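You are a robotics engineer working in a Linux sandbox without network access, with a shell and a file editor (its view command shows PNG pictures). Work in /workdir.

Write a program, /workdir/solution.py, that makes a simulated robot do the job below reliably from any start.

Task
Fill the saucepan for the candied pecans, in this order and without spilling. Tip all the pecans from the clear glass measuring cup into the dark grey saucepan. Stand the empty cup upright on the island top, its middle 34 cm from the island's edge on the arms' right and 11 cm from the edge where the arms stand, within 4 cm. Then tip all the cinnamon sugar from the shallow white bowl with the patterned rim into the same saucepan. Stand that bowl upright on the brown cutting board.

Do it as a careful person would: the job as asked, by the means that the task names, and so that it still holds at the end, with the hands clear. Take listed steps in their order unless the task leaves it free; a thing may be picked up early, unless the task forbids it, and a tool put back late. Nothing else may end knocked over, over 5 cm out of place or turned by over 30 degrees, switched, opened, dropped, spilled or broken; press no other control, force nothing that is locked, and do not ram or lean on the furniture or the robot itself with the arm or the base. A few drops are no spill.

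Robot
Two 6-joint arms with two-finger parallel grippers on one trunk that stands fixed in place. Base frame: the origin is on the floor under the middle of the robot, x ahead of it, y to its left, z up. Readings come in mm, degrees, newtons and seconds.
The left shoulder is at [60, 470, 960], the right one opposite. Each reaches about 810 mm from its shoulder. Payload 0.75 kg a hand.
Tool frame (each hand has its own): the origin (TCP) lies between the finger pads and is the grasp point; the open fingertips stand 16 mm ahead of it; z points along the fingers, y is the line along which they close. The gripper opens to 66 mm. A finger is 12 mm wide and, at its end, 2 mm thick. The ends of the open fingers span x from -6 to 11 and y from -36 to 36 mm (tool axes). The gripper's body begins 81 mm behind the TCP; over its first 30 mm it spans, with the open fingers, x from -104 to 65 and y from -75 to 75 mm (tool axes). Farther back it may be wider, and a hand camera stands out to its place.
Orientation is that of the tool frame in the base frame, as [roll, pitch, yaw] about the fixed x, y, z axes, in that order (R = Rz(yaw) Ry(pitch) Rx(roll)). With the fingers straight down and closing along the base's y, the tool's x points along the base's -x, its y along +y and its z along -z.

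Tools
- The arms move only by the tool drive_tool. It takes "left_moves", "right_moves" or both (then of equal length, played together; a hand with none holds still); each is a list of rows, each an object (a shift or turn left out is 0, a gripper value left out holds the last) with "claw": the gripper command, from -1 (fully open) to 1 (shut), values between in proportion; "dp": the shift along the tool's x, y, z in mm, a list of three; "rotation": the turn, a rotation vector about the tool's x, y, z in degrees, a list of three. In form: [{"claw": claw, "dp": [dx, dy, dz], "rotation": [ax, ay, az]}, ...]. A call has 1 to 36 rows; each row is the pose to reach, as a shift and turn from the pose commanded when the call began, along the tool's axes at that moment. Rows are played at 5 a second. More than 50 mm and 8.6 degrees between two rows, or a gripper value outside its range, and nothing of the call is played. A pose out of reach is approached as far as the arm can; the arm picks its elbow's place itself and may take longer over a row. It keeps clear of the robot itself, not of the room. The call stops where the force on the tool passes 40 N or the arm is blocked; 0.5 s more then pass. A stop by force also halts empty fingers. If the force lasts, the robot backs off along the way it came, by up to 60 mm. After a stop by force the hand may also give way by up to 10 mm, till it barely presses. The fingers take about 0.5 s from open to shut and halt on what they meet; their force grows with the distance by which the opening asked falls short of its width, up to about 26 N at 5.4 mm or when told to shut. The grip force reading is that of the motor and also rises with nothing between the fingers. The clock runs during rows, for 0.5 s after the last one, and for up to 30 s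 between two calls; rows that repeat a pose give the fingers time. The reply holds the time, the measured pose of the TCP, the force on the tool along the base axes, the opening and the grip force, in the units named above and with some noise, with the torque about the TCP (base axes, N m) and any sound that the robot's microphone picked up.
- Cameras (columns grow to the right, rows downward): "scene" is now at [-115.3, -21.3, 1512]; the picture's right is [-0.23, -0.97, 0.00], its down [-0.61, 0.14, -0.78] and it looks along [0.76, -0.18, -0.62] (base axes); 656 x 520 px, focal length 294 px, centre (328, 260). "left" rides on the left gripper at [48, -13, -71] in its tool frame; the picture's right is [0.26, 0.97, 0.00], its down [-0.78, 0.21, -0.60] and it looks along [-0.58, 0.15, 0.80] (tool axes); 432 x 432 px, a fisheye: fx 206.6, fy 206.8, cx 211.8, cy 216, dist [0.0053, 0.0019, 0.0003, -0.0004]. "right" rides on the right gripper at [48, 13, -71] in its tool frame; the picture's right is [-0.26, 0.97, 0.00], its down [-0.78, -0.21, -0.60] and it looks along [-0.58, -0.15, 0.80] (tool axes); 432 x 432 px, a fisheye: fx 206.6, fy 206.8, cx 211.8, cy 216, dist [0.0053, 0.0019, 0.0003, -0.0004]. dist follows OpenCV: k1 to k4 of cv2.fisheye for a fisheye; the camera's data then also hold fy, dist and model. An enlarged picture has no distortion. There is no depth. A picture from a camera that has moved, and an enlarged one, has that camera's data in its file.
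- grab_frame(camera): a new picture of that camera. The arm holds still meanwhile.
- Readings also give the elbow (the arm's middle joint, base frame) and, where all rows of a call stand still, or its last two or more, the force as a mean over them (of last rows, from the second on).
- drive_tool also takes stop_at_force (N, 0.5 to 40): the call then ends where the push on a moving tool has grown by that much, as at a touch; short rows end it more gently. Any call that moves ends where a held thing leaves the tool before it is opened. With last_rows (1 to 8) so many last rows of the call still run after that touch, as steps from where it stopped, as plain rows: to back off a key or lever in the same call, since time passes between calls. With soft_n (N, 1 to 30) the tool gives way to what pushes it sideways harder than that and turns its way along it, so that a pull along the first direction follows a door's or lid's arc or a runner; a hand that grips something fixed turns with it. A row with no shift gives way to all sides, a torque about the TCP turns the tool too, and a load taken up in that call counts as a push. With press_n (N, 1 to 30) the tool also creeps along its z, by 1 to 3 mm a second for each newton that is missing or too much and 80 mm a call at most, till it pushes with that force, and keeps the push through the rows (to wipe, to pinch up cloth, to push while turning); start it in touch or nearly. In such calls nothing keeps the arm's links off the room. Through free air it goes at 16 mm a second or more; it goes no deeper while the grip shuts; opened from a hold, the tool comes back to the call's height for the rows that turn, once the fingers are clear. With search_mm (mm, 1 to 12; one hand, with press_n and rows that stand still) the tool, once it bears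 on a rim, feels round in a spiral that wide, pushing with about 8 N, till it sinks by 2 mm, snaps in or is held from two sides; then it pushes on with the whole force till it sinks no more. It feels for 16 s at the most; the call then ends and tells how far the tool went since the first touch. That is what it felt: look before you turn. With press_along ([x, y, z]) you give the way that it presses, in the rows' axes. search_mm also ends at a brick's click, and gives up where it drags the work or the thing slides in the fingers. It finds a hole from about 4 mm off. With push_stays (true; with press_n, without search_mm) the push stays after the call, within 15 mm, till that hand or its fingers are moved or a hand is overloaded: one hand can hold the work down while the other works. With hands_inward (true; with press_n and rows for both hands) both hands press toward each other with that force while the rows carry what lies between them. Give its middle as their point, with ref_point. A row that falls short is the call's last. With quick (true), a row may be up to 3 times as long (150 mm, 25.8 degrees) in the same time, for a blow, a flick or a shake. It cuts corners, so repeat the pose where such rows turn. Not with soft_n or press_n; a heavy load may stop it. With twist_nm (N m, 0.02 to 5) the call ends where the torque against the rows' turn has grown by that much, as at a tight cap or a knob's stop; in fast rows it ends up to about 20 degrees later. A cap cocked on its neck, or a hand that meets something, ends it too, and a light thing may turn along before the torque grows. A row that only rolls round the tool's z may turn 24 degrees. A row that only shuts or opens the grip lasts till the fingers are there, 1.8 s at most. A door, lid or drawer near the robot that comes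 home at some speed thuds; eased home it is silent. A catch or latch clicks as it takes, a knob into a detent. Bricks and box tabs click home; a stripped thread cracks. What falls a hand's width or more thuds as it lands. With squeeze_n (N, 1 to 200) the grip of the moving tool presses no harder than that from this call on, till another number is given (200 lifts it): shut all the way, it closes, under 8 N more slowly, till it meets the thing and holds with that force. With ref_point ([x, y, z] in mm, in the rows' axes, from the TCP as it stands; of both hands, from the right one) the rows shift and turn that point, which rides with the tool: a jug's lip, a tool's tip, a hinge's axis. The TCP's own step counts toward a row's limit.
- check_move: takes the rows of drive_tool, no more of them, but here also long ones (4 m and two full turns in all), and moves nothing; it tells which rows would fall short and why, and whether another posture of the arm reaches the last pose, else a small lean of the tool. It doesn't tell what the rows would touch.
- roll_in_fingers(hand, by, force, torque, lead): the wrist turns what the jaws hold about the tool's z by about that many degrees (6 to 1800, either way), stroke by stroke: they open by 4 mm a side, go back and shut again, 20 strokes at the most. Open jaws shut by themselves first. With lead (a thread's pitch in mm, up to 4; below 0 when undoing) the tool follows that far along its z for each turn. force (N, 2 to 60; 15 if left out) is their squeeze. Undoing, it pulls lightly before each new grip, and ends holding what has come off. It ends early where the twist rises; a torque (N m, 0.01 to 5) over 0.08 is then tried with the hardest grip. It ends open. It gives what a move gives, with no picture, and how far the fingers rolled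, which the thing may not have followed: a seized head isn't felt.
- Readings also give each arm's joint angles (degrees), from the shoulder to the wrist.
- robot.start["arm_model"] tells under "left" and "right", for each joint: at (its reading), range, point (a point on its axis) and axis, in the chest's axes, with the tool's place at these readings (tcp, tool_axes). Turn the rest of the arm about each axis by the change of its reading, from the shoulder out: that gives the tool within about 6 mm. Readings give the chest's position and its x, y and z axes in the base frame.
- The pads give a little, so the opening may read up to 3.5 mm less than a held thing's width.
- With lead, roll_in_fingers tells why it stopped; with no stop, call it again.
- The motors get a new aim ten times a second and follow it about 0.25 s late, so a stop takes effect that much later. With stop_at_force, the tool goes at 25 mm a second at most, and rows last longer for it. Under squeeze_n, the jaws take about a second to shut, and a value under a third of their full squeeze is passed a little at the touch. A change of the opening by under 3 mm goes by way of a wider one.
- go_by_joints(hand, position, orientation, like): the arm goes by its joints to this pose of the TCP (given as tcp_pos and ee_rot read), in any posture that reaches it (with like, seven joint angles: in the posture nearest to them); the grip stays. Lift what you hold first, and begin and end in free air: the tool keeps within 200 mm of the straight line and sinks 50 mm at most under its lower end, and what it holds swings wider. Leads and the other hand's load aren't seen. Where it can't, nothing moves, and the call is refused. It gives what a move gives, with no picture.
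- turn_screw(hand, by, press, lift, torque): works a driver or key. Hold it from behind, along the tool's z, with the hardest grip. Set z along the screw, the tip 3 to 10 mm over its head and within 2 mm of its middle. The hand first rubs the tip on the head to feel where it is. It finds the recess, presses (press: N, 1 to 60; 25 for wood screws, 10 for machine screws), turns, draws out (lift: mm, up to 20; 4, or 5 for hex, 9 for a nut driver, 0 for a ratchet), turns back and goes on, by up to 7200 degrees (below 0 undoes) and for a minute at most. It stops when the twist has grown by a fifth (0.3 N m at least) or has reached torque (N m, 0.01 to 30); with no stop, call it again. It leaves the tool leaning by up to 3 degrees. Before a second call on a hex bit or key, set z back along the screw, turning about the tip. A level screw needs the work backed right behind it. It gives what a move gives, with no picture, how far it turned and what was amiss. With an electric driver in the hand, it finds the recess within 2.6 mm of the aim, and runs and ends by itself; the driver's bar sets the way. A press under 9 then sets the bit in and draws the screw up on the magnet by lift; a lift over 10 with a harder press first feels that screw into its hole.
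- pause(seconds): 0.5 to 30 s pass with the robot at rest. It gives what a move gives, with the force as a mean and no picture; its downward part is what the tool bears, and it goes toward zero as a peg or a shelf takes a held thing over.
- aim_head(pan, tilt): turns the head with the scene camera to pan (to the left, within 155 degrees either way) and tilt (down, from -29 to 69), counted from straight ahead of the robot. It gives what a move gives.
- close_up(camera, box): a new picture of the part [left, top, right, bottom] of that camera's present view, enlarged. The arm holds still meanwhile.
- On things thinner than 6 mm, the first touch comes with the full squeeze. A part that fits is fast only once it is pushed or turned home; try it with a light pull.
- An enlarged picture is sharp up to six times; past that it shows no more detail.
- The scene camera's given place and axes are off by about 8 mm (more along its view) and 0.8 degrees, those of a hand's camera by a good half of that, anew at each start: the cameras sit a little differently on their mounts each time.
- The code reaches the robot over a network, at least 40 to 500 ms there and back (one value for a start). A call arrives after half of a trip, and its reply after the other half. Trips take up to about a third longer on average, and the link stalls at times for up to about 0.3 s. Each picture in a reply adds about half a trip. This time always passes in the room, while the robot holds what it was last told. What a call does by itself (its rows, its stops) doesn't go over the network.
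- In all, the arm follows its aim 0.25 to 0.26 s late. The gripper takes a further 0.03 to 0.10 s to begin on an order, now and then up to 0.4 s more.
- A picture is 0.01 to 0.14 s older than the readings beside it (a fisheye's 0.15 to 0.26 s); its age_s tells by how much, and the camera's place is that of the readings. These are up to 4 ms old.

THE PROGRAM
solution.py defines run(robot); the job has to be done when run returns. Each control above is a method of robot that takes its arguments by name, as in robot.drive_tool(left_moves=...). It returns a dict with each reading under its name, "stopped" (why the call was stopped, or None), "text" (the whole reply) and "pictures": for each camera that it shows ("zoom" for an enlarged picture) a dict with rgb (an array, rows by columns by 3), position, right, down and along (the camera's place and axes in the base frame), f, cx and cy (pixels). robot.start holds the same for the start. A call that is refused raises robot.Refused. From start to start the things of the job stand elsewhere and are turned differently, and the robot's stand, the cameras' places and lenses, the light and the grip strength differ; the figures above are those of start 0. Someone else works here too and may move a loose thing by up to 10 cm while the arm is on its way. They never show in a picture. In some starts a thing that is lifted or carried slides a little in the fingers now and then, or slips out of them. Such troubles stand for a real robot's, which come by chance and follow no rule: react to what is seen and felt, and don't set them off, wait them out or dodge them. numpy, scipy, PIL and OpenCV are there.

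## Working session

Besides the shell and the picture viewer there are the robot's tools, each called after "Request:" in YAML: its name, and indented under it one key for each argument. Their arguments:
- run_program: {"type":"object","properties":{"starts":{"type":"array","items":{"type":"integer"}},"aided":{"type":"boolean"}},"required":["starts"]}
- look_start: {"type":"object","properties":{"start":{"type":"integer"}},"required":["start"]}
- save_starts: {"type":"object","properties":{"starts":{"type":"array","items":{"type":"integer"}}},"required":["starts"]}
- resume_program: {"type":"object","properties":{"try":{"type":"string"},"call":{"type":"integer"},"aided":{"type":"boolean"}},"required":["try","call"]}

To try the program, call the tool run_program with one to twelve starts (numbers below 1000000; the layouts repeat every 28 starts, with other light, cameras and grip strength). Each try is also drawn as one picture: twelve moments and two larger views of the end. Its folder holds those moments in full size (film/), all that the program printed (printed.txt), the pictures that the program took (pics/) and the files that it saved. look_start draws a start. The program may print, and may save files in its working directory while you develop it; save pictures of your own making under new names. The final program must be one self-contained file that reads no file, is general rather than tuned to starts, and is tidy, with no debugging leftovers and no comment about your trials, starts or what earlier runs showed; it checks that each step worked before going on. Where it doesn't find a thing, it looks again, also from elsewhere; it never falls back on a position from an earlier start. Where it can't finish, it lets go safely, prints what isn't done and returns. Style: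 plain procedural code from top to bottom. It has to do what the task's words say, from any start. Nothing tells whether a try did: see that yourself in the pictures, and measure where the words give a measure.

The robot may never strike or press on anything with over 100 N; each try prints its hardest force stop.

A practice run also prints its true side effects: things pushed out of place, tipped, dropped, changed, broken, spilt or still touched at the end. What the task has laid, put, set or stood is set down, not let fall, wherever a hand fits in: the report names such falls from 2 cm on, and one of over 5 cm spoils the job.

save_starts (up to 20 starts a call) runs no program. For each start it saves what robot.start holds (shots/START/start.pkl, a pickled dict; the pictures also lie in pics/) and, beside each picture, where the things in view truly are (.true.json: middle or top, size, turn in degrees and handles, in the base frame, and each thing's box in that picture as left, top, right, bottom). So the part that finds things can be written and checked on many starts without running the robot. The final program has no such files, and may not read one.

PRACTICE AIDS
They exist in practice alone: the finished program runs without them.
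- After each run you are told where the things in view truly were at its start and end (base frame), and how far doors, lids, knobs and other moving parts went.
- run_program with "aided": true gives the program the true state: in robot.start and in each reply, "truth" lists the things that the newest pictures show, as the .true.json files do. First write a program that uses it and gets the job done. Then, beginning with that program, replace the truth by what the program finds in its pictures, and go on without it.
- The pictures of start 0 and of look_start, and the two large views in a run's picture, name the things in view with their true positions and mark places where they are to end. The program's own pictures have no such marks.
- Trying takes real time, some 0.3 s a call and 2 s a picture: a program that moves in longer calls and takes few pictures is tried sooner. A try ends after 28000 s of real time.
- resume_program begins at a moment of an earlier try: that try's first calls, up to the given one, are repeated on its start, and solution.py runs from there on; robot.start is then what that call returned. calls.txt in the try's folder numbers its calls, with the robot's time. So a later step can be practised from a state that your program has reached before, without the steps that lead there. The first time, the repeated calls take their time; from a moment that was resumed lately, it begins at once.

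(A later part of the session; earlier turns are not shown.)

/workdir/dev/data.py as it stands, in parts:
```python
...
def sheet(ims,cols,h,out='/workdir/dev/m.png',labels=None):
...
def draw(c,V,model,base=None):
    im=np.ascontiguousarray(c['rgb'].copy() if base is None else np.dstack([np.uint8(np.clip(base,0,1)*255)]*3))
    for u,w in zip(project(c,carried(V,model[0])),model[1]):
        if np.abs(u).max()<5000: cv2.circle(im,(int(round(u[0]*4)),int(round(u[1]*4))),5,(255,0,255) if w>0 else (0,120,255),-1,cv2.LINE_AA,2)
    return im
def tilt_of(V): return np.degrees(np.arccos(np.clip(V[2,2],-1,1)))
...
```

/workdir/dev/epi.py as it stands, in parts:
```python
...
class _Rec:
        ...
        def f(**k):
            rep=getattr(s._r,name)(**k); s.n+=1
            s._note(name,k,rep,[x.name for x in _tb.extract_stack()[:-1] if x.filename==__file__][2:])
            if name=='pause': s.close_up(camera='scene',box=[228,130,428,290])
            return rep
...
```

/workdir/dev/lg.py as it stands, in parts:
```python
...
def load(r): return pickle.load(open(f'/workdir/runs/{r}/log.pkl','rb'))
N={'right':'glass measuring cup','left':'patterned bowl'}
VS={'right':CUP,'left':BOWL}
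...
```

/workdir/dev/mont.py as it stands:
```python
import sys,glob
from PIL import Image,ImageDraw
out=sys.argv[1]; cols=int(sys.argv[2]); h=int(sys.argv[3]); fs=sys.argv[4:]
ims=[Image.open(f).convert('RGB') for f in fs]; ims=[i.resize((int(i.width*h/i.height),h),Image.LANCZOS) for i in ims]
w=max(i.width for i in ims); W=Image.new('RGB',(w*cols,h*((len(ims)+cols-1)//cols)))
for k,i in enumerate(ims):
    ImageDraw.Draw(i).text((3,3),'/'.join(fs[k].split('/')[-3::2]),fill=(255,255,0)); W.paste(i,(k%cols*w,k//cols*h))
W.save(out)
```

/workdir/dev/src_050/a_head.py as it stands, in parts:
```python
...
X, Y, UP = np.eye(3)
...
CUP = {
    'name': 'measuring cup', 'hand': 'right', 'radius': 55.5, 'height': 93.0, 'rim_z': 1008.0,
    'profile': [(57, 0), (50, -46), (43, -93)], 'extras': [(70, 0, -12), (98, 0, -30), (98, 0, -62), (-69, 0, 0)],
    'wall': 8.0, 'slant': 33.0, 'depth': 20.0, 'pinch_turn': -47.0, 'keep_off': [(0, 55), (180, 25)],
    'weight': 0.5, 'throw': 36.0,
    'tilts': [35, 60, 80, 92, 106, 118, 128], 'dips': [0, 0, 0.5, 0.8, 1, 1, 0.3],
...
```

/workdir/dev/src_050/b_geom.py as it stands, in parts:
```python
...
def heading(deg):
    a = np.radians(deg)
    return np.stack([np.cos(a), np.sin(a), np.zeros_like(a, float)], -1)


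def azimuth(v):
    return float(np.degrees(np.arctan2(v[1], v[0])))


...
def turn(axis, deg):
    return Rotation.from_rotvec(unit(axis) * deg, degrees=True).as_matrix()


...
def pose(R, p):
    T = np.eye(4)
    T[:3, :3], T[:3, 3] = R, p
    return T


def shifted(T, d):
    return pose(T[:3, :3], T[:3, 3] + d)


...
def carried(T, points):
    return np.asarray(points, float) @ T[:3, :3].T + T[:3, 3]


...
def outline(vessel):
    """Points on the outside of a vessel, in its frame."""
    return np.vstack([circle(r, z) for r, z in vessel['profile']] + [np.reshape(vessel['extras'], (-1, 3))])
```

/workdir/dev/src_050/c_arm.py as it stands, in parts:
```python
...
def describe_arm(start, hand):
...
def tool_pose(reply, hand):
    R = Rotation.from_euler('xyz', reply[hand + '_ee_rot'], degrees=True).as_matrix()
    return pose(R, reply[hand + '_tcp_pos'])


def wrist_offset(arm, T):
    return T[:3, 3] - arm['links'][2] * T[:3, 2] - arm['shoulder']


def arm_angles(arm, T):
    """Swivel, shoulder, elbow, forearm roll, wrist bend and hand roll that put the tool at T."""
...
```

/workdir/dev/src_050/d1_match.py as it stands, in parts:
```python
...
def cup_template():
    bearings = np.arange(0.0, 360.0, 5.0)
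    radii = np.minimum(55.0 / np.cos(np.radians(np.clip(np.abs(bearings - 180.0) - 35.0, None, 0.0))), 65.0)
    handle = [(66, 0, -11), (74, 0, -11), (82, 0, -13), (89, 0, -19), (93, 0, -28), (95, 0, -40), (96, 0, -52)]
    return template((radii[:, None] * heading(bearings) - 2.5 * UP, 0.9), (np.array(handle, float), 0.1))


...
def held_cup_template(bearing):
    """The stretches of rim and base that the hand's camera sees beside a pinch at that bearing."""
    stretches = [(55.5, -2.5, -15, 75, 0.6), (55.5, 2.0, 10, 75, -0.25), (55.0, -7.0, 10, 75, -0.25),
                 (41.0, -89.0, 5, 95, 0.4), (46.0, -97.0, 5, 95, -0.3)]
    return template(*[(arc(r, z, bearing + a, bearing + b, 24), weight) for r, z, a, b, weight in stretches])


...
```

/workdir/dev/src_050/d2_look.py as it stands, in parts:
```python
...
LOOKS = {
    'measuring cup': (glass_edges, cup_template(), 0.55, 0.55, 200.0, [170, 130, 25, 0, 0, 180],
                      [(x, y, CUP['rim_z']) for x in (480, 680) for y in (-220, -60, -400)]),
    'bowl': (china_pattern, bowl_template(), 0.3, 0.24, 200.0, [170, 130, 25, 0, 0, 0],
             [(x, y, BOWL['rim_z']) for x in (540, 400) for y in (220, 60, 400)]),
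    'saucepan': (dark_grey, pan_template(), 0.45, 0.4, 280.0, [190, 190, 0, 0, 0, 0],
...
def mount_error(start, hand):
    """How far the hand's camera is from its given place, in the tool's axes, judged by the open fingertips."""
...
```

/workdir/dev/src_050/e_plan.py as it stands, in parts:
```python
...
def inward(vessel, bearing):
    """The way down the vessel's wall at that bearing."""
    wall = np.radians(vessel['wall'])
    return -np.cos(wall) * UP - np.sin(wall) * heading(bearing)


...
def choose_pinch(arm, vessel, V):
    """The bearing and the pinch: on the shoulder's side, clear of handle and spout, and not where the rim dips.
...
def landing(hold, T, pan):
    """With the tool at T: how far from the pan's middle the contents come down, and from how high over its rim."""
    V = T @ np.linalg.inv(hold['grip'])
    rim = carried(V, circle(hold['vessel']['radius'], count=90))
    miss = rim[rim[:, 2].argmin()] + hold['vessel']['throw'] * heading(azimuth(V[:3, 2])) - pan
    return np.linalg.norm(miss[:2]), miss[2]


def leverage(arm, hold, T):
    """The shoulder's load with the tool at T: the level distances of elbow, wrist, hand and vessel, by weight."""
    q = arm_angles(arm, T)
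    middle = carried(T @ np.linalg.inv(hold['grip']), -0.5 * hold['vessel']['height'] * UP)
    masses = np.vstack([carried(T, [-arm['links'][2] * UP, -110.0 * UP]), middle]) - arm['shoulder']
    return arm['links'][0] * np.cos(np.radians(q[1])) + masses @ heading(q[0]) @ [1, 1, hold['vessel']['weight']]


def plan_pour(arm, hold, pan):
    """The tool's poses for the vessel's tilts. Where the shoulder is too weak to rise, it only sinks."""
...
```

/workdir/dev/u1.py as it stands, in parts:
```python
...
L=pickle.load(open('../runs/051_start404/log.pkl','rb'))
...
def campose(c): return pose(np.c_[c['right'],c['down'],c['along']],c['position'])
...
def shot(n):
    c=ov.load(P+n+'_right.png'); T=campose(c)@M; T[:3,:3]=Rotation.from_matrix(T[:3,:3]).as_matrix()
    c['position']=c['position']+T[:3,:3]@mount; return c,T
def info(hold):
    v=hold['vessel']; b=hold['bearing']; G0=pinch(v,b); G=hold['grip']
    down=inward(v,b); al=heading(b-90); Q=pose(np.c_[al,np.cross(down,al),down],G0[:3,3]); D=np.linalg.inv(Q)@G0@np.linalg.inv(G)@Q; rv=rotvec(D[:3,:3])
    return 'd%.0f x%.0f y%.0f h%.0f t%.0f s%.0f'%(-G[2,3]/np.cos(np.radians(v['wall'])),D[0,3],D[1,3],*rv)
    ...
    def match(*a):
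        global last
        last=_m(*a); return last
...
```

```bash
cd /workdir/dev; for r in 050_start410 038_start206 046_start313 050_start400; do echo $r; ls ../runs/$r/pics | grep png | sed 's/.png//' | tr '\n' ' '; echo; done; grep -c . ../runs/050_start400/calls.txt; cat ../runs/050_start400/calls.txt | awk '{printf "%s:%s:%s ", $1, $2, substr($4,1,1)}'
```

```text
050_start410
000_left 000_right 000_scene 002_scene 003_scene 004_zoom 006_right 007_zoom 010_right 016_right 018_right 021_right 023_right 036_scene 037_zoom 039_right 040_zoom 043_right 049_right 051_right 054_right 065_scene 066_zoom 068_right 069_zoom 072_right 078_right 080_right 083_right 085_right 087_right 088_zoom 091_right 093_right 094_zoom 096_zoom 099_zoom 111_right 112_right 126_scene 127_zoom 128_scene 129_zoom 131_left 135_left 140_left 143_left 145_left 147_left 149_left 150_zoom 153_left 155_left 156_zoom 170_left 171_left 184_scene 185_zoom 
038_start206
000_left 000_right 000_scene 002_scene 003_scene 004_zoom 006_right 007_zoom 010_right 016_right 019_right 021_right 023_right 026_right 027_zoom 030_right 032_right 034_zoom 035_zoom 038_zoom 055_right 057_right 072_scene 073_zoom 075_right 076_zoom 079_right 087_scene 088_zoom 090_right 091_zoom 094_right 099_right 102_right 104_right 106_right 108_right 109_right 125_scene 126_zoom 127_scene 128_zoom 130_left 133_left 139_left 142_left 144_left 146_left 148_left 149_zoom 152_left 154_left 155_zoom 169_left 170_left 183_scene 184_zoom 
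046_start313
000_left 000_right 000_scene 002_scene 003_scene 004_zoom 006_right 007_zoom 011_right 017_right 019_right 021_right 024_right 036_scene 037_zoom 039_right 040_zoom 043_right 049_right 051_right 053_right 056_right 058_right 059_zoom 060_zoom 061_zoom 064_right 066_right 067_zoom 068_zoom 072_zoom 085_zoom 087_left 090_left 092_zoom 093_scene 
050_start400
000_left 000_right 000_scene 002_scene 003_scene 004_zoom 006_right 007_zoom 010_right 016_right 018_right 020_right 023_right 025_right 026_zoom 029_right 031_right 032_zoom 034_zoom 037_zoom 053_right 068_scene 069_zoom 071_right 072_zoom 075_right 081_right 083_right 085_right 088_right 090_right 091_zoom 094_right 096_right 097_zoom 098_zoom 102_zoom 114_right 115_right 129_scene 130_zoom 131_scene 132_zoom 134_left 136_left 142_left 144_left 147_left 149_left 151_left 152_zoom 154_left 157_left 158_zoom 171_left 172_left 185_scene 186_zoom 
156
1:1.2:a 2:1.4:g 3:1.5:g 4:2.1:c 5:5.4:d 6:5.5:g 7:6.3:c 8:8.2:d 9:8.3:g 10:9.6:d 11:11.1:d 12:12.2:d 13:13.8:d 14:13.9:g 15:15.6:d 16:15.7:g 17:17.8:d 18:17.9:g 19:19.6:d 20:19.7:g 21:21.6:d 22:21.6:g 23:22.4:c 24:27.5:d 25:27.6:g 26:31.8:d 27:31.9:g 28:32.5:c 29:33.5:c 30:40.3:d 31:40.4:c 32:43.3:d 33:44.7:d 34:46.3:d 35:48.1:d 36:49.8:d 37:53.0:d 38:54.3:d 39:59.1:d 40:60.1:d 41:64.1:d 42:65.7:d 43:65.8:g 44:67.4:d 45:68.4:d 46:69.4:d 47:70.4:d 48:71.4:d 49:72.3:d 50:73.9:d 51:75.1:d 52:76.4:d 53:77.6:d 54:80.5:d 55:80.5:g 56:81.1:c 57:84.3:d 58:84.4:g 59:85.0:c 60:86.9:d 61:87.0:g 62:88.5:d 63:89.9:d 64:91.1:d 65:92.7:d 66:92.8:g 67:94.5:d 68:94.5:g 69:96.4:d 70:96.5:g 71:98.2:d 72:98.3:g 73:100.2:d 74:100.3:g 75:101.0:c 76:105.6:d 77:105.7:g 78:110.0:d 79:110.1:g 80:110.7:c 81:111.7:c 82:118.7:d 83:118.7:c 84:126.2:d 85:128.4:d 86:130.0:p 87:133.2:d 88:134.4:d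 89:140.5:d 90:141.3:d 91:145.3:d 92:145.4:g 93:145.9:g 94:147.7:d 95:149.9:d 96:150.9:d 97:151.9:d 98:152.8:d 99:153.7:d 100:155.2:d 101:156.6:d 102:157.9:d 103:159.1:d 104:162.0:d 105:162.1:g 106:162.5:c 107:163.2:g 108:163.7:c 109:167.3:d 110:167.4:g 111:170.2:d 112:170.2:g 113:172.7:d 114:174.1:d 115:175.3:d 116:177.1:d 117:177.2:g 118:179.9:d 119:180.0:g 120:182.6:d 121:182.7:g 122:184.7:d 123:184.8:g 124:187.0:d 125:187.1:g 126:188.5:c 127:191.5:d 128:191.6:g 129:195.2:d 130:195.3:g 131:196.6:c 132:203.1:d 133:210.9:d 134:213.1:d 135:215.3:d 136:216.9:p 137:217.7:d 138:218.7:d 139:225.8:d 140:226.7:d 141:229.6:d 142:229.7:g 143:230.9:g 144:233.0:d 145:234.0:d 146:234.9:d 147:236.0:d 148:237.1:d 149:237.9:d 150:239.5:d 151:240.9:d 152:242.2:d 153:243.6:d 154:246.2:d 155:246.3:g 156:246.9:c 
```

```bash
cd /workdir/dev; A=../runs/050_start400/pics; B=../runs/050_start410/pics; C=../runs/038_start206/pics; python3 mont.py m.png 6 300 $A/031_right.png $A/034_zoom.png $A/037_zoom.png $A/053_right.png $A/102_zoom.png $A/186_zoom.png $B/018_right.png $B/021_right.png $B/023_right.png $B/049_right.png $B/051_right.png $B/054_right.png $C/032_right.png $C/055_right.png $C/057_right.png $C/075_right.png $C/079_right.png $C/094_right.png; cat ../runs/050_start400/pics/0{29,31}_right.json
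```

```text
{"position": [296.3, -102.9, 1136.4], "right": [-0.8633, -0.385, 0.3261], "down": [0.2911, 0.1479, 0.9452], "along": [-0.4122, 0.911, -0.0156], "f": 206.6, "cx": 211.8, "cy": 216.0, "fy": 206.8, "dist": [0.0053, 0.0019, 0.0003, -0.0004], "model": "fisheye", "age_s": 0.237}{"position": [342.1, -18.8, 1113.5], "right": [-0.7544, -0.1946, 0.6269], "down": [0.6548, -0.1545, 0.7399], "along": [-0.0472, 0.9686, 0.244], "f": 206.6, "cx": 211.8, "cy": 216.0, "fy": 206.8, "dist": [0.0053, 0.0019, 0.0003, -0.0004], "model": "fisheye", "age_s": 0.239}
```

View /workdir/dev/m.png

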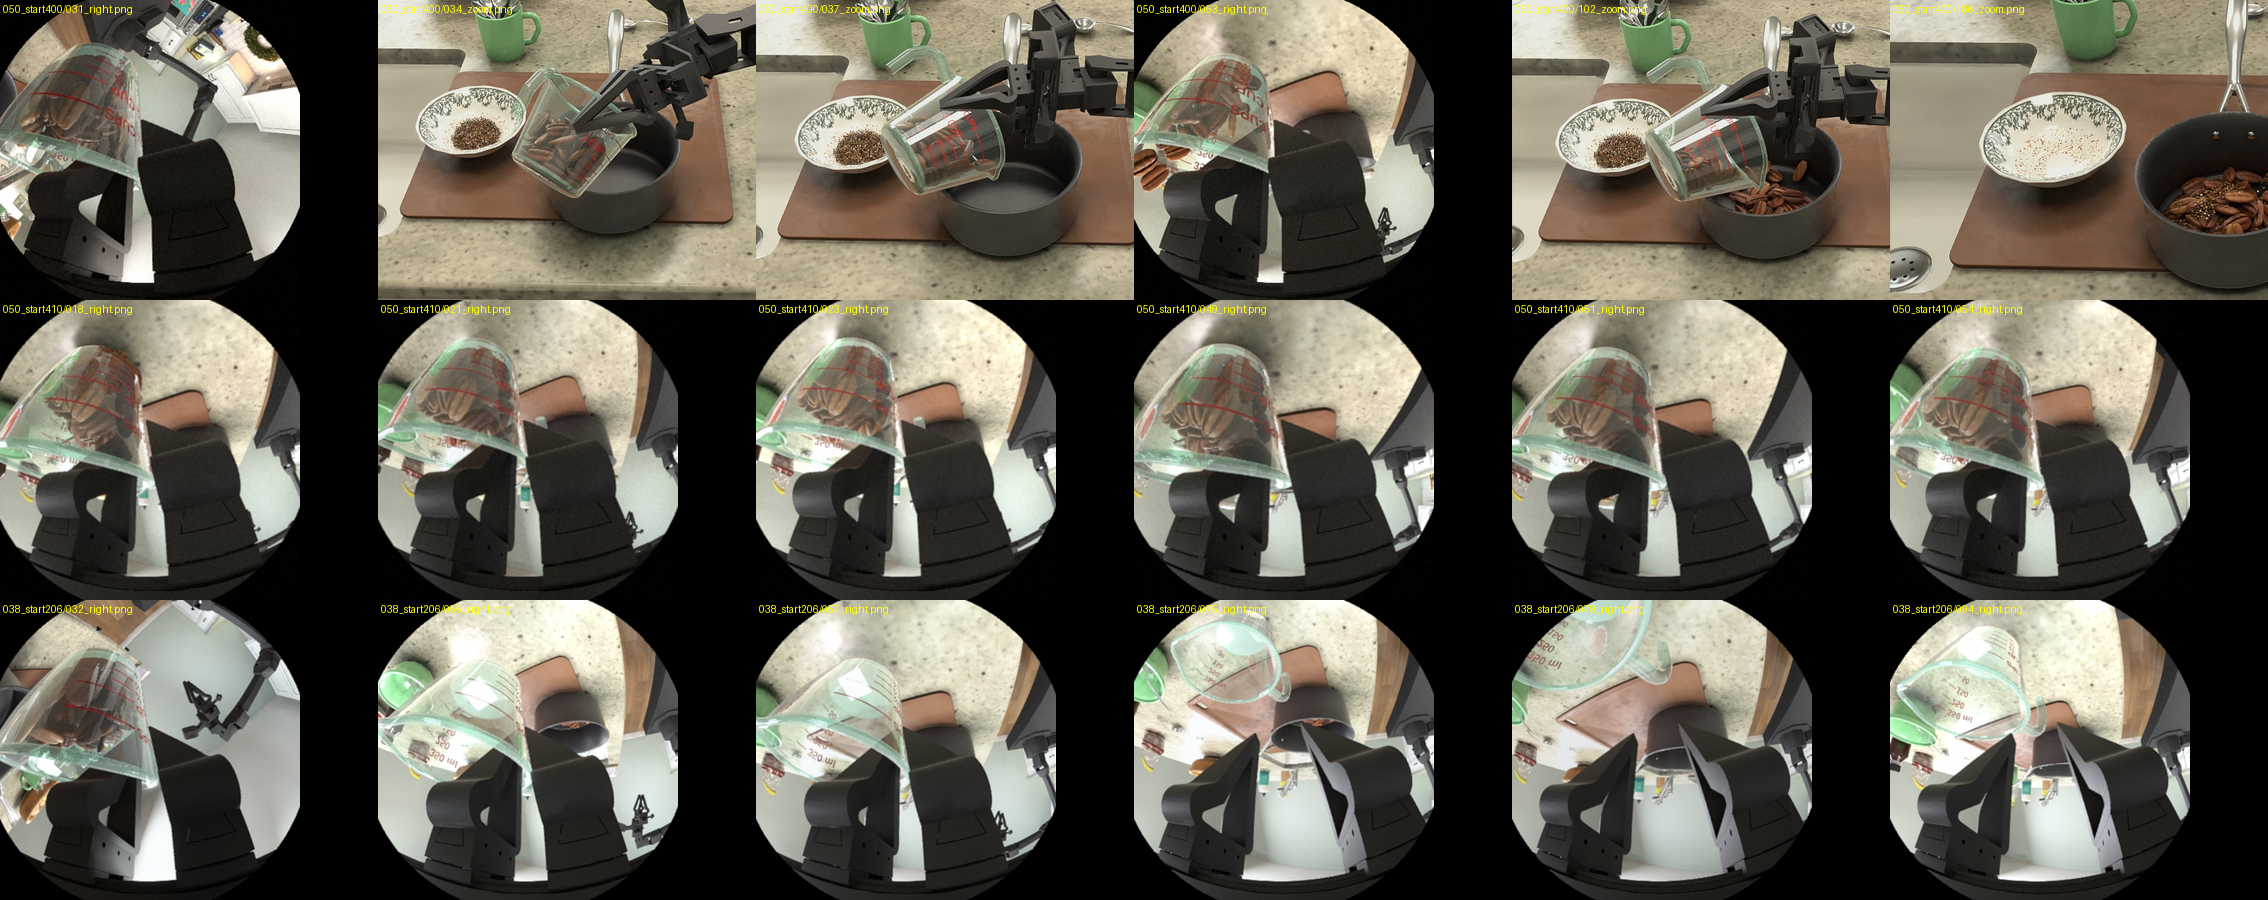

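```bash
cd /workdir/dev; cat > u3.py <<'E'
exec(open('u1.py').read().split("if __name__")[0])
c,T=shot('012'); V,s=match(c,glass_edges,cup_template(),pose(turn(UP,105),[495,-195,1008]),[30,30,22,8,8,20])
arm=describe_arm(dict(st,arm_model=pickle.load(open('../shots/0/start.pkl','rb'))['arm_model']),'right')
b,g=choose_pinch(arm,CUP,V); hold=arm['hold']=dict(vessel=CUP,bearing=b,pinch=g,grip=g,rest=V,model=None); ims=[]
down, along = inward(CUP, b), heading(b - 90.0)
for model in (held_cup_template(b),cup_template()):
  for n in ('021','023','025','028'):
    c,T=shot(n); G=shifted(g,-24*down); V=T@np.linalg.inv(G); wall=pose(np.c_[along,np.cross(down,along),down],carried(G,10*UP))
    V,s=match(c,glass_edges,model,V,[0,4,14,25,35,15],V@wall); hold['grip']=np.linalg.inv(V)@T
    print(n,round(s,2),info(hold),V[:3,3].round(),tilt_of(V).round(),carried(V,outline(CUP))[:,2].min().round()); ims.append(draw(c,V,model))
# 206
P='../runs/038_start206/pics/'; c0=ov.load(P+'000_right.png'); M=np.linalg.inv(campose(c0))@T0; mount=mount_error(dict(L[0],pictures={'right':c0}),'right')
z=ov.load(P+'073_zoom.png'); Vh,s=match(z,glass_edges,cup_template(),pose(np.eye(3),[480,-220,1008]),LOOKS['measuring cup'][5]); print('head',Vh[:3,3].round(),azimuth(Vh[:3,0]),s); ims.append(draw(z,Vh,cup_template()))
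for n,sp in (('075',45),('079',90),('090',45)):
    c,T=shot(n); V,s=match(c,glass_edges,cup_template(),Vh,[sp,sp,22,8,8,20]); print(n,T[:3,3].round(),V[:3,3].round(),azimuth(V[:3,0]),tilt_of(V),s); ims.append(draw(c,V,cup_template()))
sheet(ims,4,330)
E
python3 u3.py; sed -n 55,75p ../runs/038_start206/calls.txt | tr '\n' ';'
```

```text
[-3.78 -1.8   2.51]
021 0.48 d9 x2 y-3 h-2 t7 s-2 [ 489. -201. 1014.] 7.0 916.0
023 0.87 d-11 x-0 y-6 h21 t0 s-4 [ 493. -198. 1012.] 21.0 910.0
025 0.84 d-12 x1 y-5 h19 t4 s-6 [ 480. -206. 1026.] 30.0 924.0
028 0.74 d-12 x-0 y-2 h1 t-1 s-1 [ 490. -195. 1014.] 3.0 919.0
021 0.63 d12 x-3 y2 h15 t-9 s-14 [ 498. -194.  999.] 24.0 897.0
023 0.67 d-10 x-1 y-8 h22 t-2 s-1 [ 490. -201. 1014.] 22.0 912.0
025 0.77 d-11 x0 y-7 h20 t2 s-3 [ 478. -208. 1028.] 31.0 926.0
028 0.65 d-13 x-1 y-3 h3 t-5 s-1 [ 489. -196. 1011.] 6.0 914.0
head [ 550. -127. 1015.] 104.77562682398987 0.8700771097584823
075 [ 486. -106. 1095.] [ 541. -123. 1005.] 108.19516762950099 1.6329814456625535 0.9483301917646262
079 [ 484. -103. 1047.] [ 514. -184.  993.] 117.28470167967474 8.572563682484699 0.41653779999888557
090 [ 453. -175. 1095.] [ 516. -176.  997.] 111.71678850080505 9.113680395669892 0.5176944598539194
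55 106.2 s drive_tool;56 106.4 s grab_frame;57 107.3 s close_up;58 111.3 s drive_tool;59 111.6 s grab_frame;60 112.6 s close_up;61 114.9 s drive_tool;62 115.2 s grab_frame;63 116.7 s drive_tool;64 118.2 s drive_tool;65 119.8 s drive_tool;66 121.3 s drive_tool;67 122.6 s drive_tool;68 125.8 s drive_tool;69 126.0 s grab_frame;70 126.9 s close_up;71 130.8 s drive_tool;72 131.1 s grab_frame;73 131.9 s close_up;74 133.9 s drive_tool;75 134.2 s grab_frame;
```

View /workdir/dev/m.png

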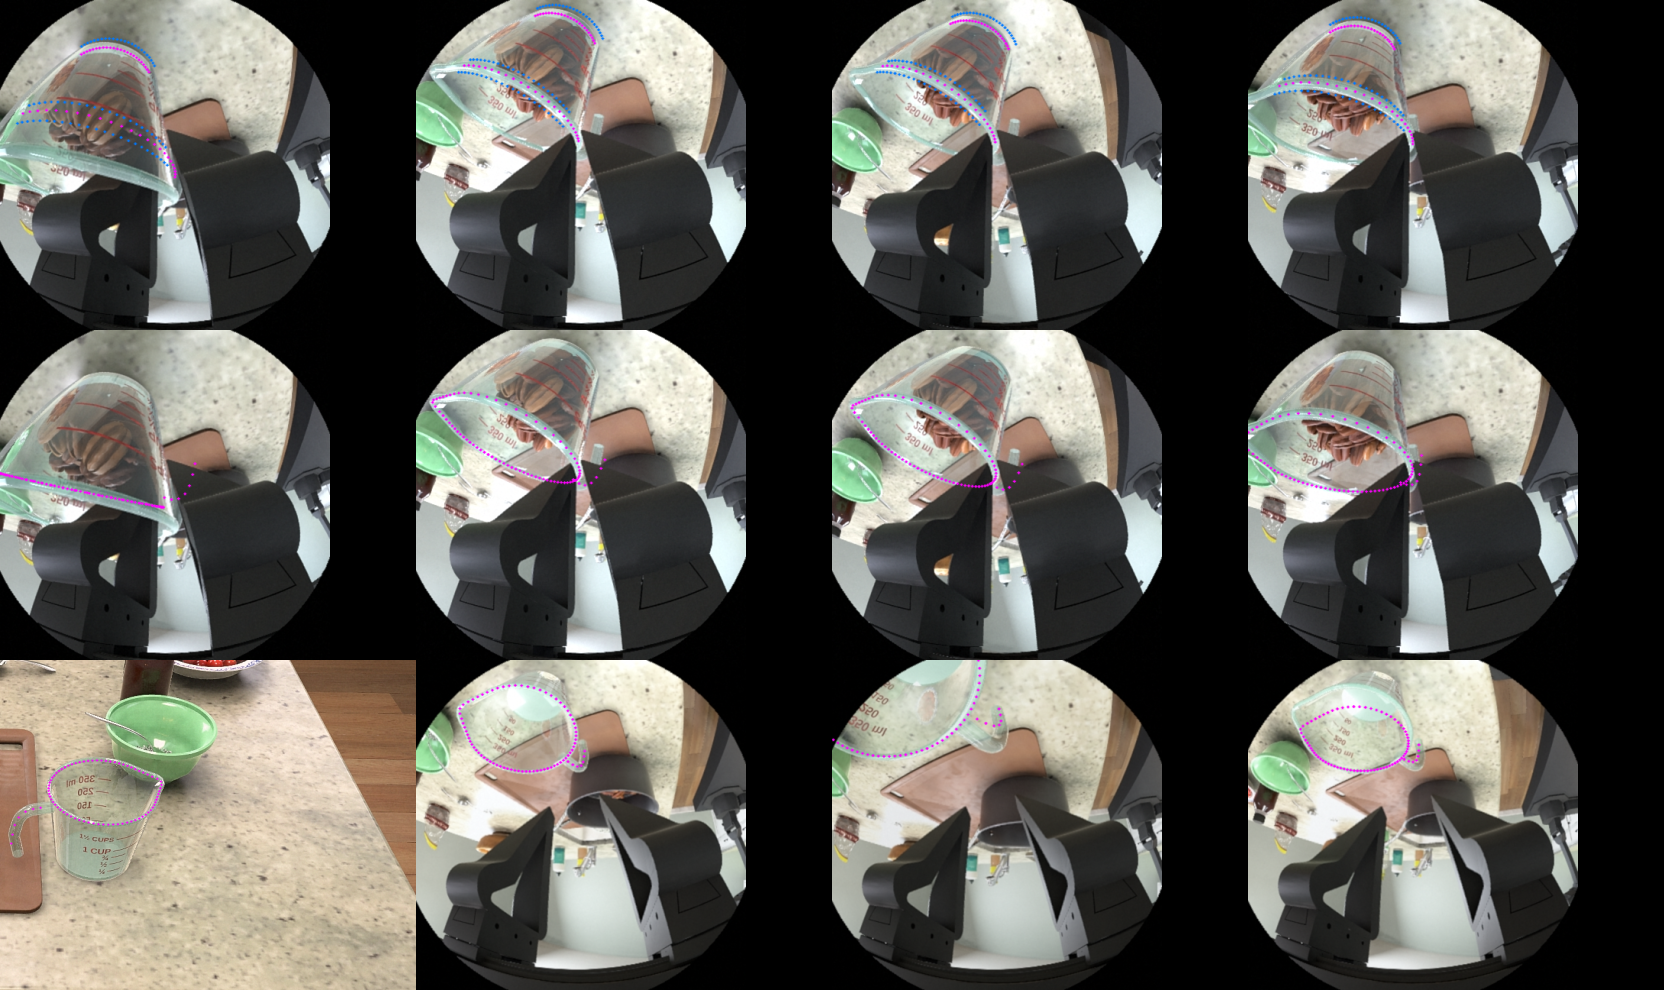

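```bash
cd /workdir/dev; cat > u4.py <<'E'
import glob,os
exec(open('lg.py').read().split("if __name__")[0])
rows={'right':[],'left':[]}
for p in sorted(glob.glob('../runs/0[2-5]*/log.pkl')):
    r=p.split('/')[2]
    if r<'029': continue
    L=load(r); S={}; seq=[]; pre=None
    for d in L:
        for t in d.get('truth') or []:
            if 'centre' in t: S[t['name']]=t
        if d['call']!='drive_tool': continue
        if 'feel_for_surface' in d['stack']:
            h=d['arm']['hand']; H=d['arm']['hold']; V=tool_pose(d,h)@np.linalg.inv(H['grip']); t=S.get(N[h])
            if t: seq.append((V[2,3]-H['rest'][2,3],t['foot_top_z'][0]-(915 if h=='right' else 921),t['tilt'],d[h+'_ft_force'][2]))
        elif seq:
            s=np.array(seq); rows[h].append((r,s[0,0]-s[0,1],s[-1,0],s[-1,1],s[-1,2],s[-1,3],len(s))); seq=[]
for h in rows:
    A=np.array([x[1:] for x in rows[h]]); print(h,len(A),'err at first step, believed height at end, true foot at end, tilt, Fz, steps'); print(np.percentile(A,[0,3,10,50,90,97,100],axis=0).round(1))
E
python3 u4.py
cat > /workdir/solution.py <<'E'
import numpy as np
def run(robot):
    s=robot.start
    print(s['text'][:1500])
    r=robot.close_up(camera='scene',box=[228,170,428,330])
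    print([(t['name'],t['centre'],t['yaw'],t['tilt'],t['foot_top_z']) for t in r['truth'] if 'centre' in t and t['name'] in('saucepan','glass measuring cup')])
E
```

```text
right 36 err at first step, believed height at end, true foot at end, tilt, Fz, steps
[[-4.9 -5.7 -5.   0.  11.4  3. ]
 [-3.1 -4.7 -5.   0.  12.   3. ]
 [-1.6 -3.4 -3.   0.  14.2  3. ]
 [ 2.8 -0.1 -1.5  2.  17.2  4. ]
 [ 8.4  4.7  0.   4.  21.   4.5]
 [11.4  7.1  0.   4.9 22.2  5. ]
 [16.   7.6  0.   5.  25.2  5. ]]
left 28 err at first step, believed height at end, true foot at end, tilt, Fz, steps
[[-0.4 -2.7 -8.   1.   8.9  3. ]
 [-0.4 -1.3 -7.2  1.  10.2  3. ]
 [-0.  -0.7 -4.3  1.  11.   4. ]
 [ 3.2  2.3 -2.   2.  13.4  4. ]
 [ 6.9  4.1 -1.   3.6 16.1  4. ]
 [15.4  4.6 -1.   6.4 16.7  4.2]
 [20.6  6.5 -1.   8.  16.9  5. ]]
```

Request:
resume_program:
  try: "050_start400"
  call: 34
  aided: true

```text
start 400: the program ran to its end; ended at 47 s after 1 calls; force stops 3, the hardest at 40 N; side effects: measuring cup tipped; measuring cup is still touched; picture: runs/052_start400/film.png
truly, at the start (base frame, mm): glass measuring cup middle [484.0, -179.0, 961.0], turned -75.0 degrees; saucepan middle [548.0, 47.0, 988.0], turned 0.0 degrees; island top middle [940.0, 427.0, 898.0], turned 90.0 degrees; patterned bowl middle [556.0, 253.0, 946.0], turned 11.0 degrees
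truly, at the end (base frame, mm): glass measuring cup middle [434.0, 112.0, 1069.0], turned -162.0 degrees; saucepan middle [548.0, 48.0, 988.0], turned 0.0 degrees; island top middle [940.0, 427.0, 898.0], turned 90.0 degrees; patterned bowl middle [556.0, 253.0, 946.0], turned 11.0 degrees; cutting board middle [572.0, 106.0, 918.0], turned 89.0 degrees; island top drawer middle [504.0, -120.0, 752.0], slid to 0.0 (shut 0.0, open 390.0); tasting spoon middle [814.0, 248.0, 972.0], turned -112.0 degrees; sugar spoon middle [656.0, -235.0, 962.0], turned -88.0 degrees; tasting spoon middle [807.0, 259.0, 971.0], turned 101.0 degrees; tasting spoon middle [816.0, 252.0, 971.0], turned -63.0 degrees; small green bowl middle [656.0, -263.0, 949.0], turned 90.0 degrees; green mug middle [812.0, 240.0, 958.0], turned -84.0 degrees; tasting spoon middle [810.0, 262.0, 971.0], turned 52.0 degrees; tasting spoon middle [816.0, 260.0, 972.0], turned -6.0 degrees
truly, parts that move: island top drawer slides from 0 (shut) to 390 (open) mm: 0 at the start, 0 to 0 on the way, 0 at the end
time_s: 46.3
left_tcp_pos: [300.0, 470.0, 1157.6]
left_ee_rot: [-180.0, -0.7, -179.8]
left_ft_force: [-0.2, -0.5, -0.6]
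left_ft_torque: [0.01, 0.0, 0.02]
left_gripper_width: 66.0
left_grip_force: 0.1
left_joint angles: [0.0, -19.2, 0.0, 90.8, 0.0, 109.1, 0.1]
left_elbow: [17.9, 469.9, 1263.0]
right_tcp_pos: [429.4, 86.1, 1088.0]
right_ee_rot: [85.2, 9.7, -175.4]
right_ft_force: [-2.9, -3.0, -1.5]
right_ft_torque: [0.04, 0.07, 0.1]
right_gripper_width: 4.2
right_grip_force: 23.4
right_joint angles: [42.7, 40.1, 0.0, 65.3, 106.8, 56.0, -31.9]
right_elbow: [234.9, -308.1, 1151.0]
right joints allow a turn about the tool's z of: [200.0, -140.0]
chest position: [0.1, -0.1, 960.1]
chest axes: [[1.0, 0.0, -0.0001], [0.0, 1.0, 0.0], [0.0001, 0.0, 1.0]]
head pan, tilt: [0.1, 45.0]
stops so far: 3, the hardest at 40 N
stopped in row 5 (right hand): the force on the tool passed its limit at 40 N (the readings are from after the stop); the commanded pose is now the measured one
[('glass measuring cup', [434.0, 112.0, 1069.0], -162.0, 100, [966.0, 1171.0]), ('saucepan', [548.0, 48.0, 988.0], 0.0, 0, [921.0, 1054.0])]
```

```bash
cat > /workdir/solution.py <<'E'
import numpy as np
def run(robot):
    s=robot.start
    print([l for l in s['text'].split('\n') if l.startswith(('right','stop'))])
    r=robot.close_up(camera='scene',box=[228,170,428,330])
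    print([(t['name'],t['centre'],t['yaw'],t['tilt'],t['foot_top_z']) for t in r['truth'] if 'centre' in t and t['name'] in('saucepan','glass measuring cup')])
E
```

```text
(no output)
```

Request:
resume_program:
  try: "050_start400"
  call: 30
  aided: true

```text
start 400: the program ran to its end; ended at 40 s after 1 calls; force stops 0; side effects: measuring cup tipped; measuring cup is still touched; measuring cup does not stay where it was left; picture: runs/053_start400/film.png
truly, at the start (base frame, mm): glass measuring cup middle [484.0, -179.0, 961.0], turned -75.0 degrees; saucepan middle [548.0, 47.0, 988.0], turned 0.0 degrees; island top middle [940.0, 427.0, 898.0], turned 90.0 degrees; patterned bowl middle [556.0, 253.0, 946.0], turned 11.0 degrees
truly, at the end (base frame, mm): glass measuring cup middle [419.0, 122.0, 1087.0], turned -137.0 degrees; saucepan middle [548.0, 47.0, 988.0], turned 0.0 degrees; island top middle [940.0, 427.0, 898.0], turned 90.0 degrees; patterned bowl middle [556.0, 253.0, 946.0], turned 11.0 degrees; cutting board top [572.0, 106.0, 921.0], turned 90.0 degrees; cutting board middle [572.0, 106.0, 918.0], turned 89.0 degrees; island top drawer middle [504.0, -120.0, 752.0], slid to 0.0 (shut 0.0, open 390.0); tasting spoon middle [807.0, 259.0, 971.0], turned 101.0 degrees; tasting spoon middle [816.0, 252.0, 971.0], turned -63.0 degrees
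truly, parts that move: island top drawer slides from 0 (shut) to 390 (open) mm: 0 at the start, 0 to 0 on the way, 0 at the end
['right_tcp_pos: [410.9, 97.8, 1108.9]', 'right_ee_rot: [89.9, 22.8, -169.5]', 'right_ft_force: [-15.1, -14.2, -5.3]', 'right_ft_torque: [-0.27, -0.21, 0.33]', 'right_gripper_width: 4.8', 'right_grip_force: 23.4', 'right_joint angles: [43.8, 40.4, 0.0, 57.6, 95.3, 57.1, -32.4]', 'right_elbow: [232.9, -304.1, 1150.0]', "right joints allow a turn about the tool's z of: [200.0, -140.0]"]
[('glass measuring cup', [419.0, 122.0, 1087.0], -137.0, 88, [991.0, 1184.0]), ('saucepan', [548.0, 47.0, 988.0], 0.0, 0, [921.0, 1054.0])]
```

Request:
resume_program:
  try: "050_start400"
  call: 32
  aided: true

```text
start 400: the program ran to its end; ended at 43 s after 1 calls; force stops 1, the hardest at 40 N; side effects: measuring cup tipped; measuring cup is still touched; picture: runs/054_start400/film.png
truly, at the start (base frame, mm): glass measuring cup middle [484.0, -179.0, 961.0], turned -75.0 degrees; saucepan middle [548.0, 47.0, 988.0], turned 0.0 degrees; island top middle [940.0, 427.0, 898.0], turned 90.0 degrees; patterned bowl middle [556.0, 253.0, 946.0], turned 11.0 degrees
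truly, at the end (base frame, mm): glass measuring cup middle [434.0, 113.0, 1068.0], turned -155.0 degrees; saucepan middle [548.0, 48.0, 988.0], turned 0.0 degrees; island top middle [940.0, 427.0, 898.0], turned 90.0 degrees; patterned bowl middle [556.0, 253.0, 946.0], turned 11.0 degrees; cutting board middle [572.0, 106.0, 918.0], turned 89.0 degrees; island top drawer middle [504.0, -120.0, 752.0], slid to 0.0 (shut 0.0, open 390.0); tasting spoon middle [814.0, 248.0, 972.0], turned -112.0 degrees; tasting spoon middle [807.0, 259.0, 971.0], turned 101.0 degrees; sugar spoon middle [656.0, -235.0, 962.0], turned -88.0 degrees; tasting spoon middle [816.0, 252.0, 971.0], turned -63.0 degrees; small green bowl middle [656.0, -263.0, 949.0], turned 90.0 degrees; green mug middle [812.0, 240.0, 958.0], turned -84.0 degrees; tasting spoon middle [810.0, 262.0, 971.0], turned 52.0 degrees; tasting spoon middle [816.0, 260.0, 972.0], turned -6.0 degrees
truly, parts that move: island top drawer slides from 0 (shut) to 390 (open) mm: 0 at the start, 0 to 0 on the way, 0 at the end
['right_tcp_pos: [429.0, 87.4, 1088.5]', 'right_ee_rot: [85.9, 11.0, -175.0]', 'right_ft_force: [-8.4, -7.9, -2.8]', 'right_ft_torque: [-0.04, 0.12, -0.17]', 'right_gripper_width: 4.8', 'right_grip_force: 23.4', 'right_joint angles: [42.7, 40.3, 0.0, 64.4, 105.3, 55.8, -31.8]', 'right_elbow: [235.9, -308.1, 1150.0]', "right joints allow a turn about the tool's z of: [200.0, -140.0]", 'stops so far: 1, the hardest at 40 N', 'stopped in row 10 (right hand): the force on the tool passed its limit at 40 N (the readings are from after the stop); the commanded pose is now the measured one']
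[('glass measuring cup', [434.0, 113.0, 1068.0], -155.0, 97, [967.0, 1169.0]), ('saucepan', [548.0, 48.0, 988.0], 0.0, 0, [921.0, 1054.0])]
```

```bash
cd /workdir/dev; cat > u5.py <<'E'
import sys,glob,os
exec(open('lg.py').read().split("if __name__")[0])
st=pickle.load(open('../shots/0/start.pkl','rb'))
for r in sys.argv[1:]:
    L=load(r)
    for hand in ('right','left'):
        ds_=[d for d in L if d['call']=='drive_tool' and 'tip_out' in d['stack'] and d['arm']['hand']==hand]
        if not ds_: continue
        arm=describe_arm_=None
        mount_error=lambda *a:0
        arm=describe_arm(dict(L[0],arm_model=st['arm_model']),hand); hold=dict(ds_[2]['arm']['hold'],vessel=VS[hand])
        pan=[f['V'][:3,3] for d in L if d['n']<=ds_[0]['n'] for f in d.get('fits',[]) if f['evidence']=='dark_grey' and 'find' in f['stack']][-1]
        plan=plan_pour(arm,hold,pan); print(r,hand,pan.round())
        for t,T in zip(VS[hand]['tilts'],plan): print('  ',t,arm_angles(arm,T).round(1),T[:3,3].round(),np.linalg.norm(wrist_offset(arm,T)).round(),round(leverage(arm,hold,T)),np.round(landing(hold,T,pan)))
        for d in ds_[:5]: print('   real',arm_angles(arm,tool_pose(d,hand)).round(1),'goal',arm_angles(arm,d['arm']['goal'])[:3].round(1),'sag',d['arm']['sag'][:3].round(1),np.round(d[hand+'_ft_force']))
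E
python3 u5.py 051_start400 051_start404; ls ../runs | grep -E '^03[46]' | tr '\n' ' '
```

```text
051_start400 right [ 464.   59. 1006.]
   35 [ 46.9  63.9  59.9  52.4  87.7 -69.5] [ 252.  -33. 1135.] 525.0 1258 [115.  93.]
   60 [ 45.1  47.7  46.8  73.2  72.4 -55.7] [ 331.   60. 1136.] 556.0 1549 [35. 60.]
   80 [ 43.9  42.7  46.8  85.3  62.3 -39.1] [ 381.   84. 1125.] 556.0 1635 [13. 19.]
   92 [ 43.   40.5  46.8  93.3  57.1 -29.7] [ 414.   89. 1124.] 556.0 1672 [1. 8.]
   106 [ 41.6  40.5  51.9 106.   53.9 -24.2] [ 443.   78. 1120.] 545.0 1673 [0. 0.]
   118 [ 40.3  40.5  55.5 117.3  54.4 -19.9] [ 465.   63. 1123.] 536.0 1668 [2. 8.]
   128 [ 39.6  40.5  57.5 128.3  59.1 -23. ] [ 474.   47. 1143.] 531.0 1659 [ 1. 35.]
   real [ 46.4  63.4  60.5  53.6  85.2 -74.5] goal [46.5 63.1 59.9] sag [-2.   1.5 -0.4] [-15. -15. -14.]
   real [ 45.1  46.9  46.5  74.   71.6 -58.1] goal [45.1 47.2 46.8] sag [-1.6  1.2 -1.5] [-18. -18. -11.]
   real [ 43.8  39.2  46.7  93.8  57.1 -30.8] goal [44.  39.5 46.8] sag [-1.8  1.4 -0.9] [-15. -15.  -6.]
   real [ 40.3  40.5  61.2 130.8  61.4 -27.8] goal [40.3 40.1 61. ] sag [-0.3  1.6 -0.7] [ 9.  8. -1.]
   real [ 40.3  40.5  60.9 129.5  61.8 -25.6] goal [40.3 40.1 61. ] sag [-0.   1.3 -1. ] [-7. -6. -5.]
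051_start404 right [ 453.   50. 1006.]
   35 [ 46.4  62.8  59.9  55.7  84.4 -66.2] [ 261.  -20. 1136.] 525.0 1283 [93. 93.]
   60 [ 44.7  46.6  46.8  76.5  70.9 -54.1] [ 340.   65. 1136.] 556.0 1566 [15. 60.]
   80 [ 43.6  43.9  50.2  88.2  61.8 -38.5] [ 382.   79. 1123.] 549.0 1617 [ 1. 20.]
   92 [ 42.7  43.9  53.9  96.3  57.2 -30.5] [ 406.   77. 1119.] 540.0 1623 [2. 6.]
   106 [ 41.4  43.9  58.7 107.7  54.4 -23.3] [ 434.   67. 1113.] 528.0 1621 [ 3. -3.]
   118 [ 40.2  43.9  61.1 117.1  54.4 -16.6] [ 455.   53. 1119.] 522.0 1617 [1. 8.]
   128 [ 39.5  43.9  63.1 127.7  59.1 -18.9] [ 464.   38. 1138.] 516.0 1609 [ 0. 35.]
   real [ 47.7  62.1  59.3  53.9  83.4 -64.3] goal [47.4 62.6 59.9] sag [-0.6  1.2 -1. ] [-14. -15. -13.]
   real [ 44.6  46.7  47.2  76.   70.2 -54.6] goal [44.8 46.4 46.8] sag [-2.4  1.6  0.1] [-18. -18. -10.]
   real [ 42.4  43.5  52.5  95.9  56.8 -29.7] goal [42.4 43.5 52.8] sag [-0.8  1.4 -0.6] [11. 10. -1.]
   real [ 39.3  42.8  62.4 128.8  58.6 -20.5] goal [39.4 42.5 61.8] sag [-1.   1.5 -0. ] [11. 11. -2.]
   real [ 39.3  42.8  61.7 127.6  58.9 -18.8] goal [39.4 42.5 61.8] sag [-0.2  1.3 -1. ] [-5. -4. -6.]
034_start60 034_start66 034_start70 034_start73 034_start76 034_start9 036_start128 036_start131 036_start133 036_start134 036_start135 036_start136 036_start137 036_start138 036_start139 036_start140 036_start141 036_start142 
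```

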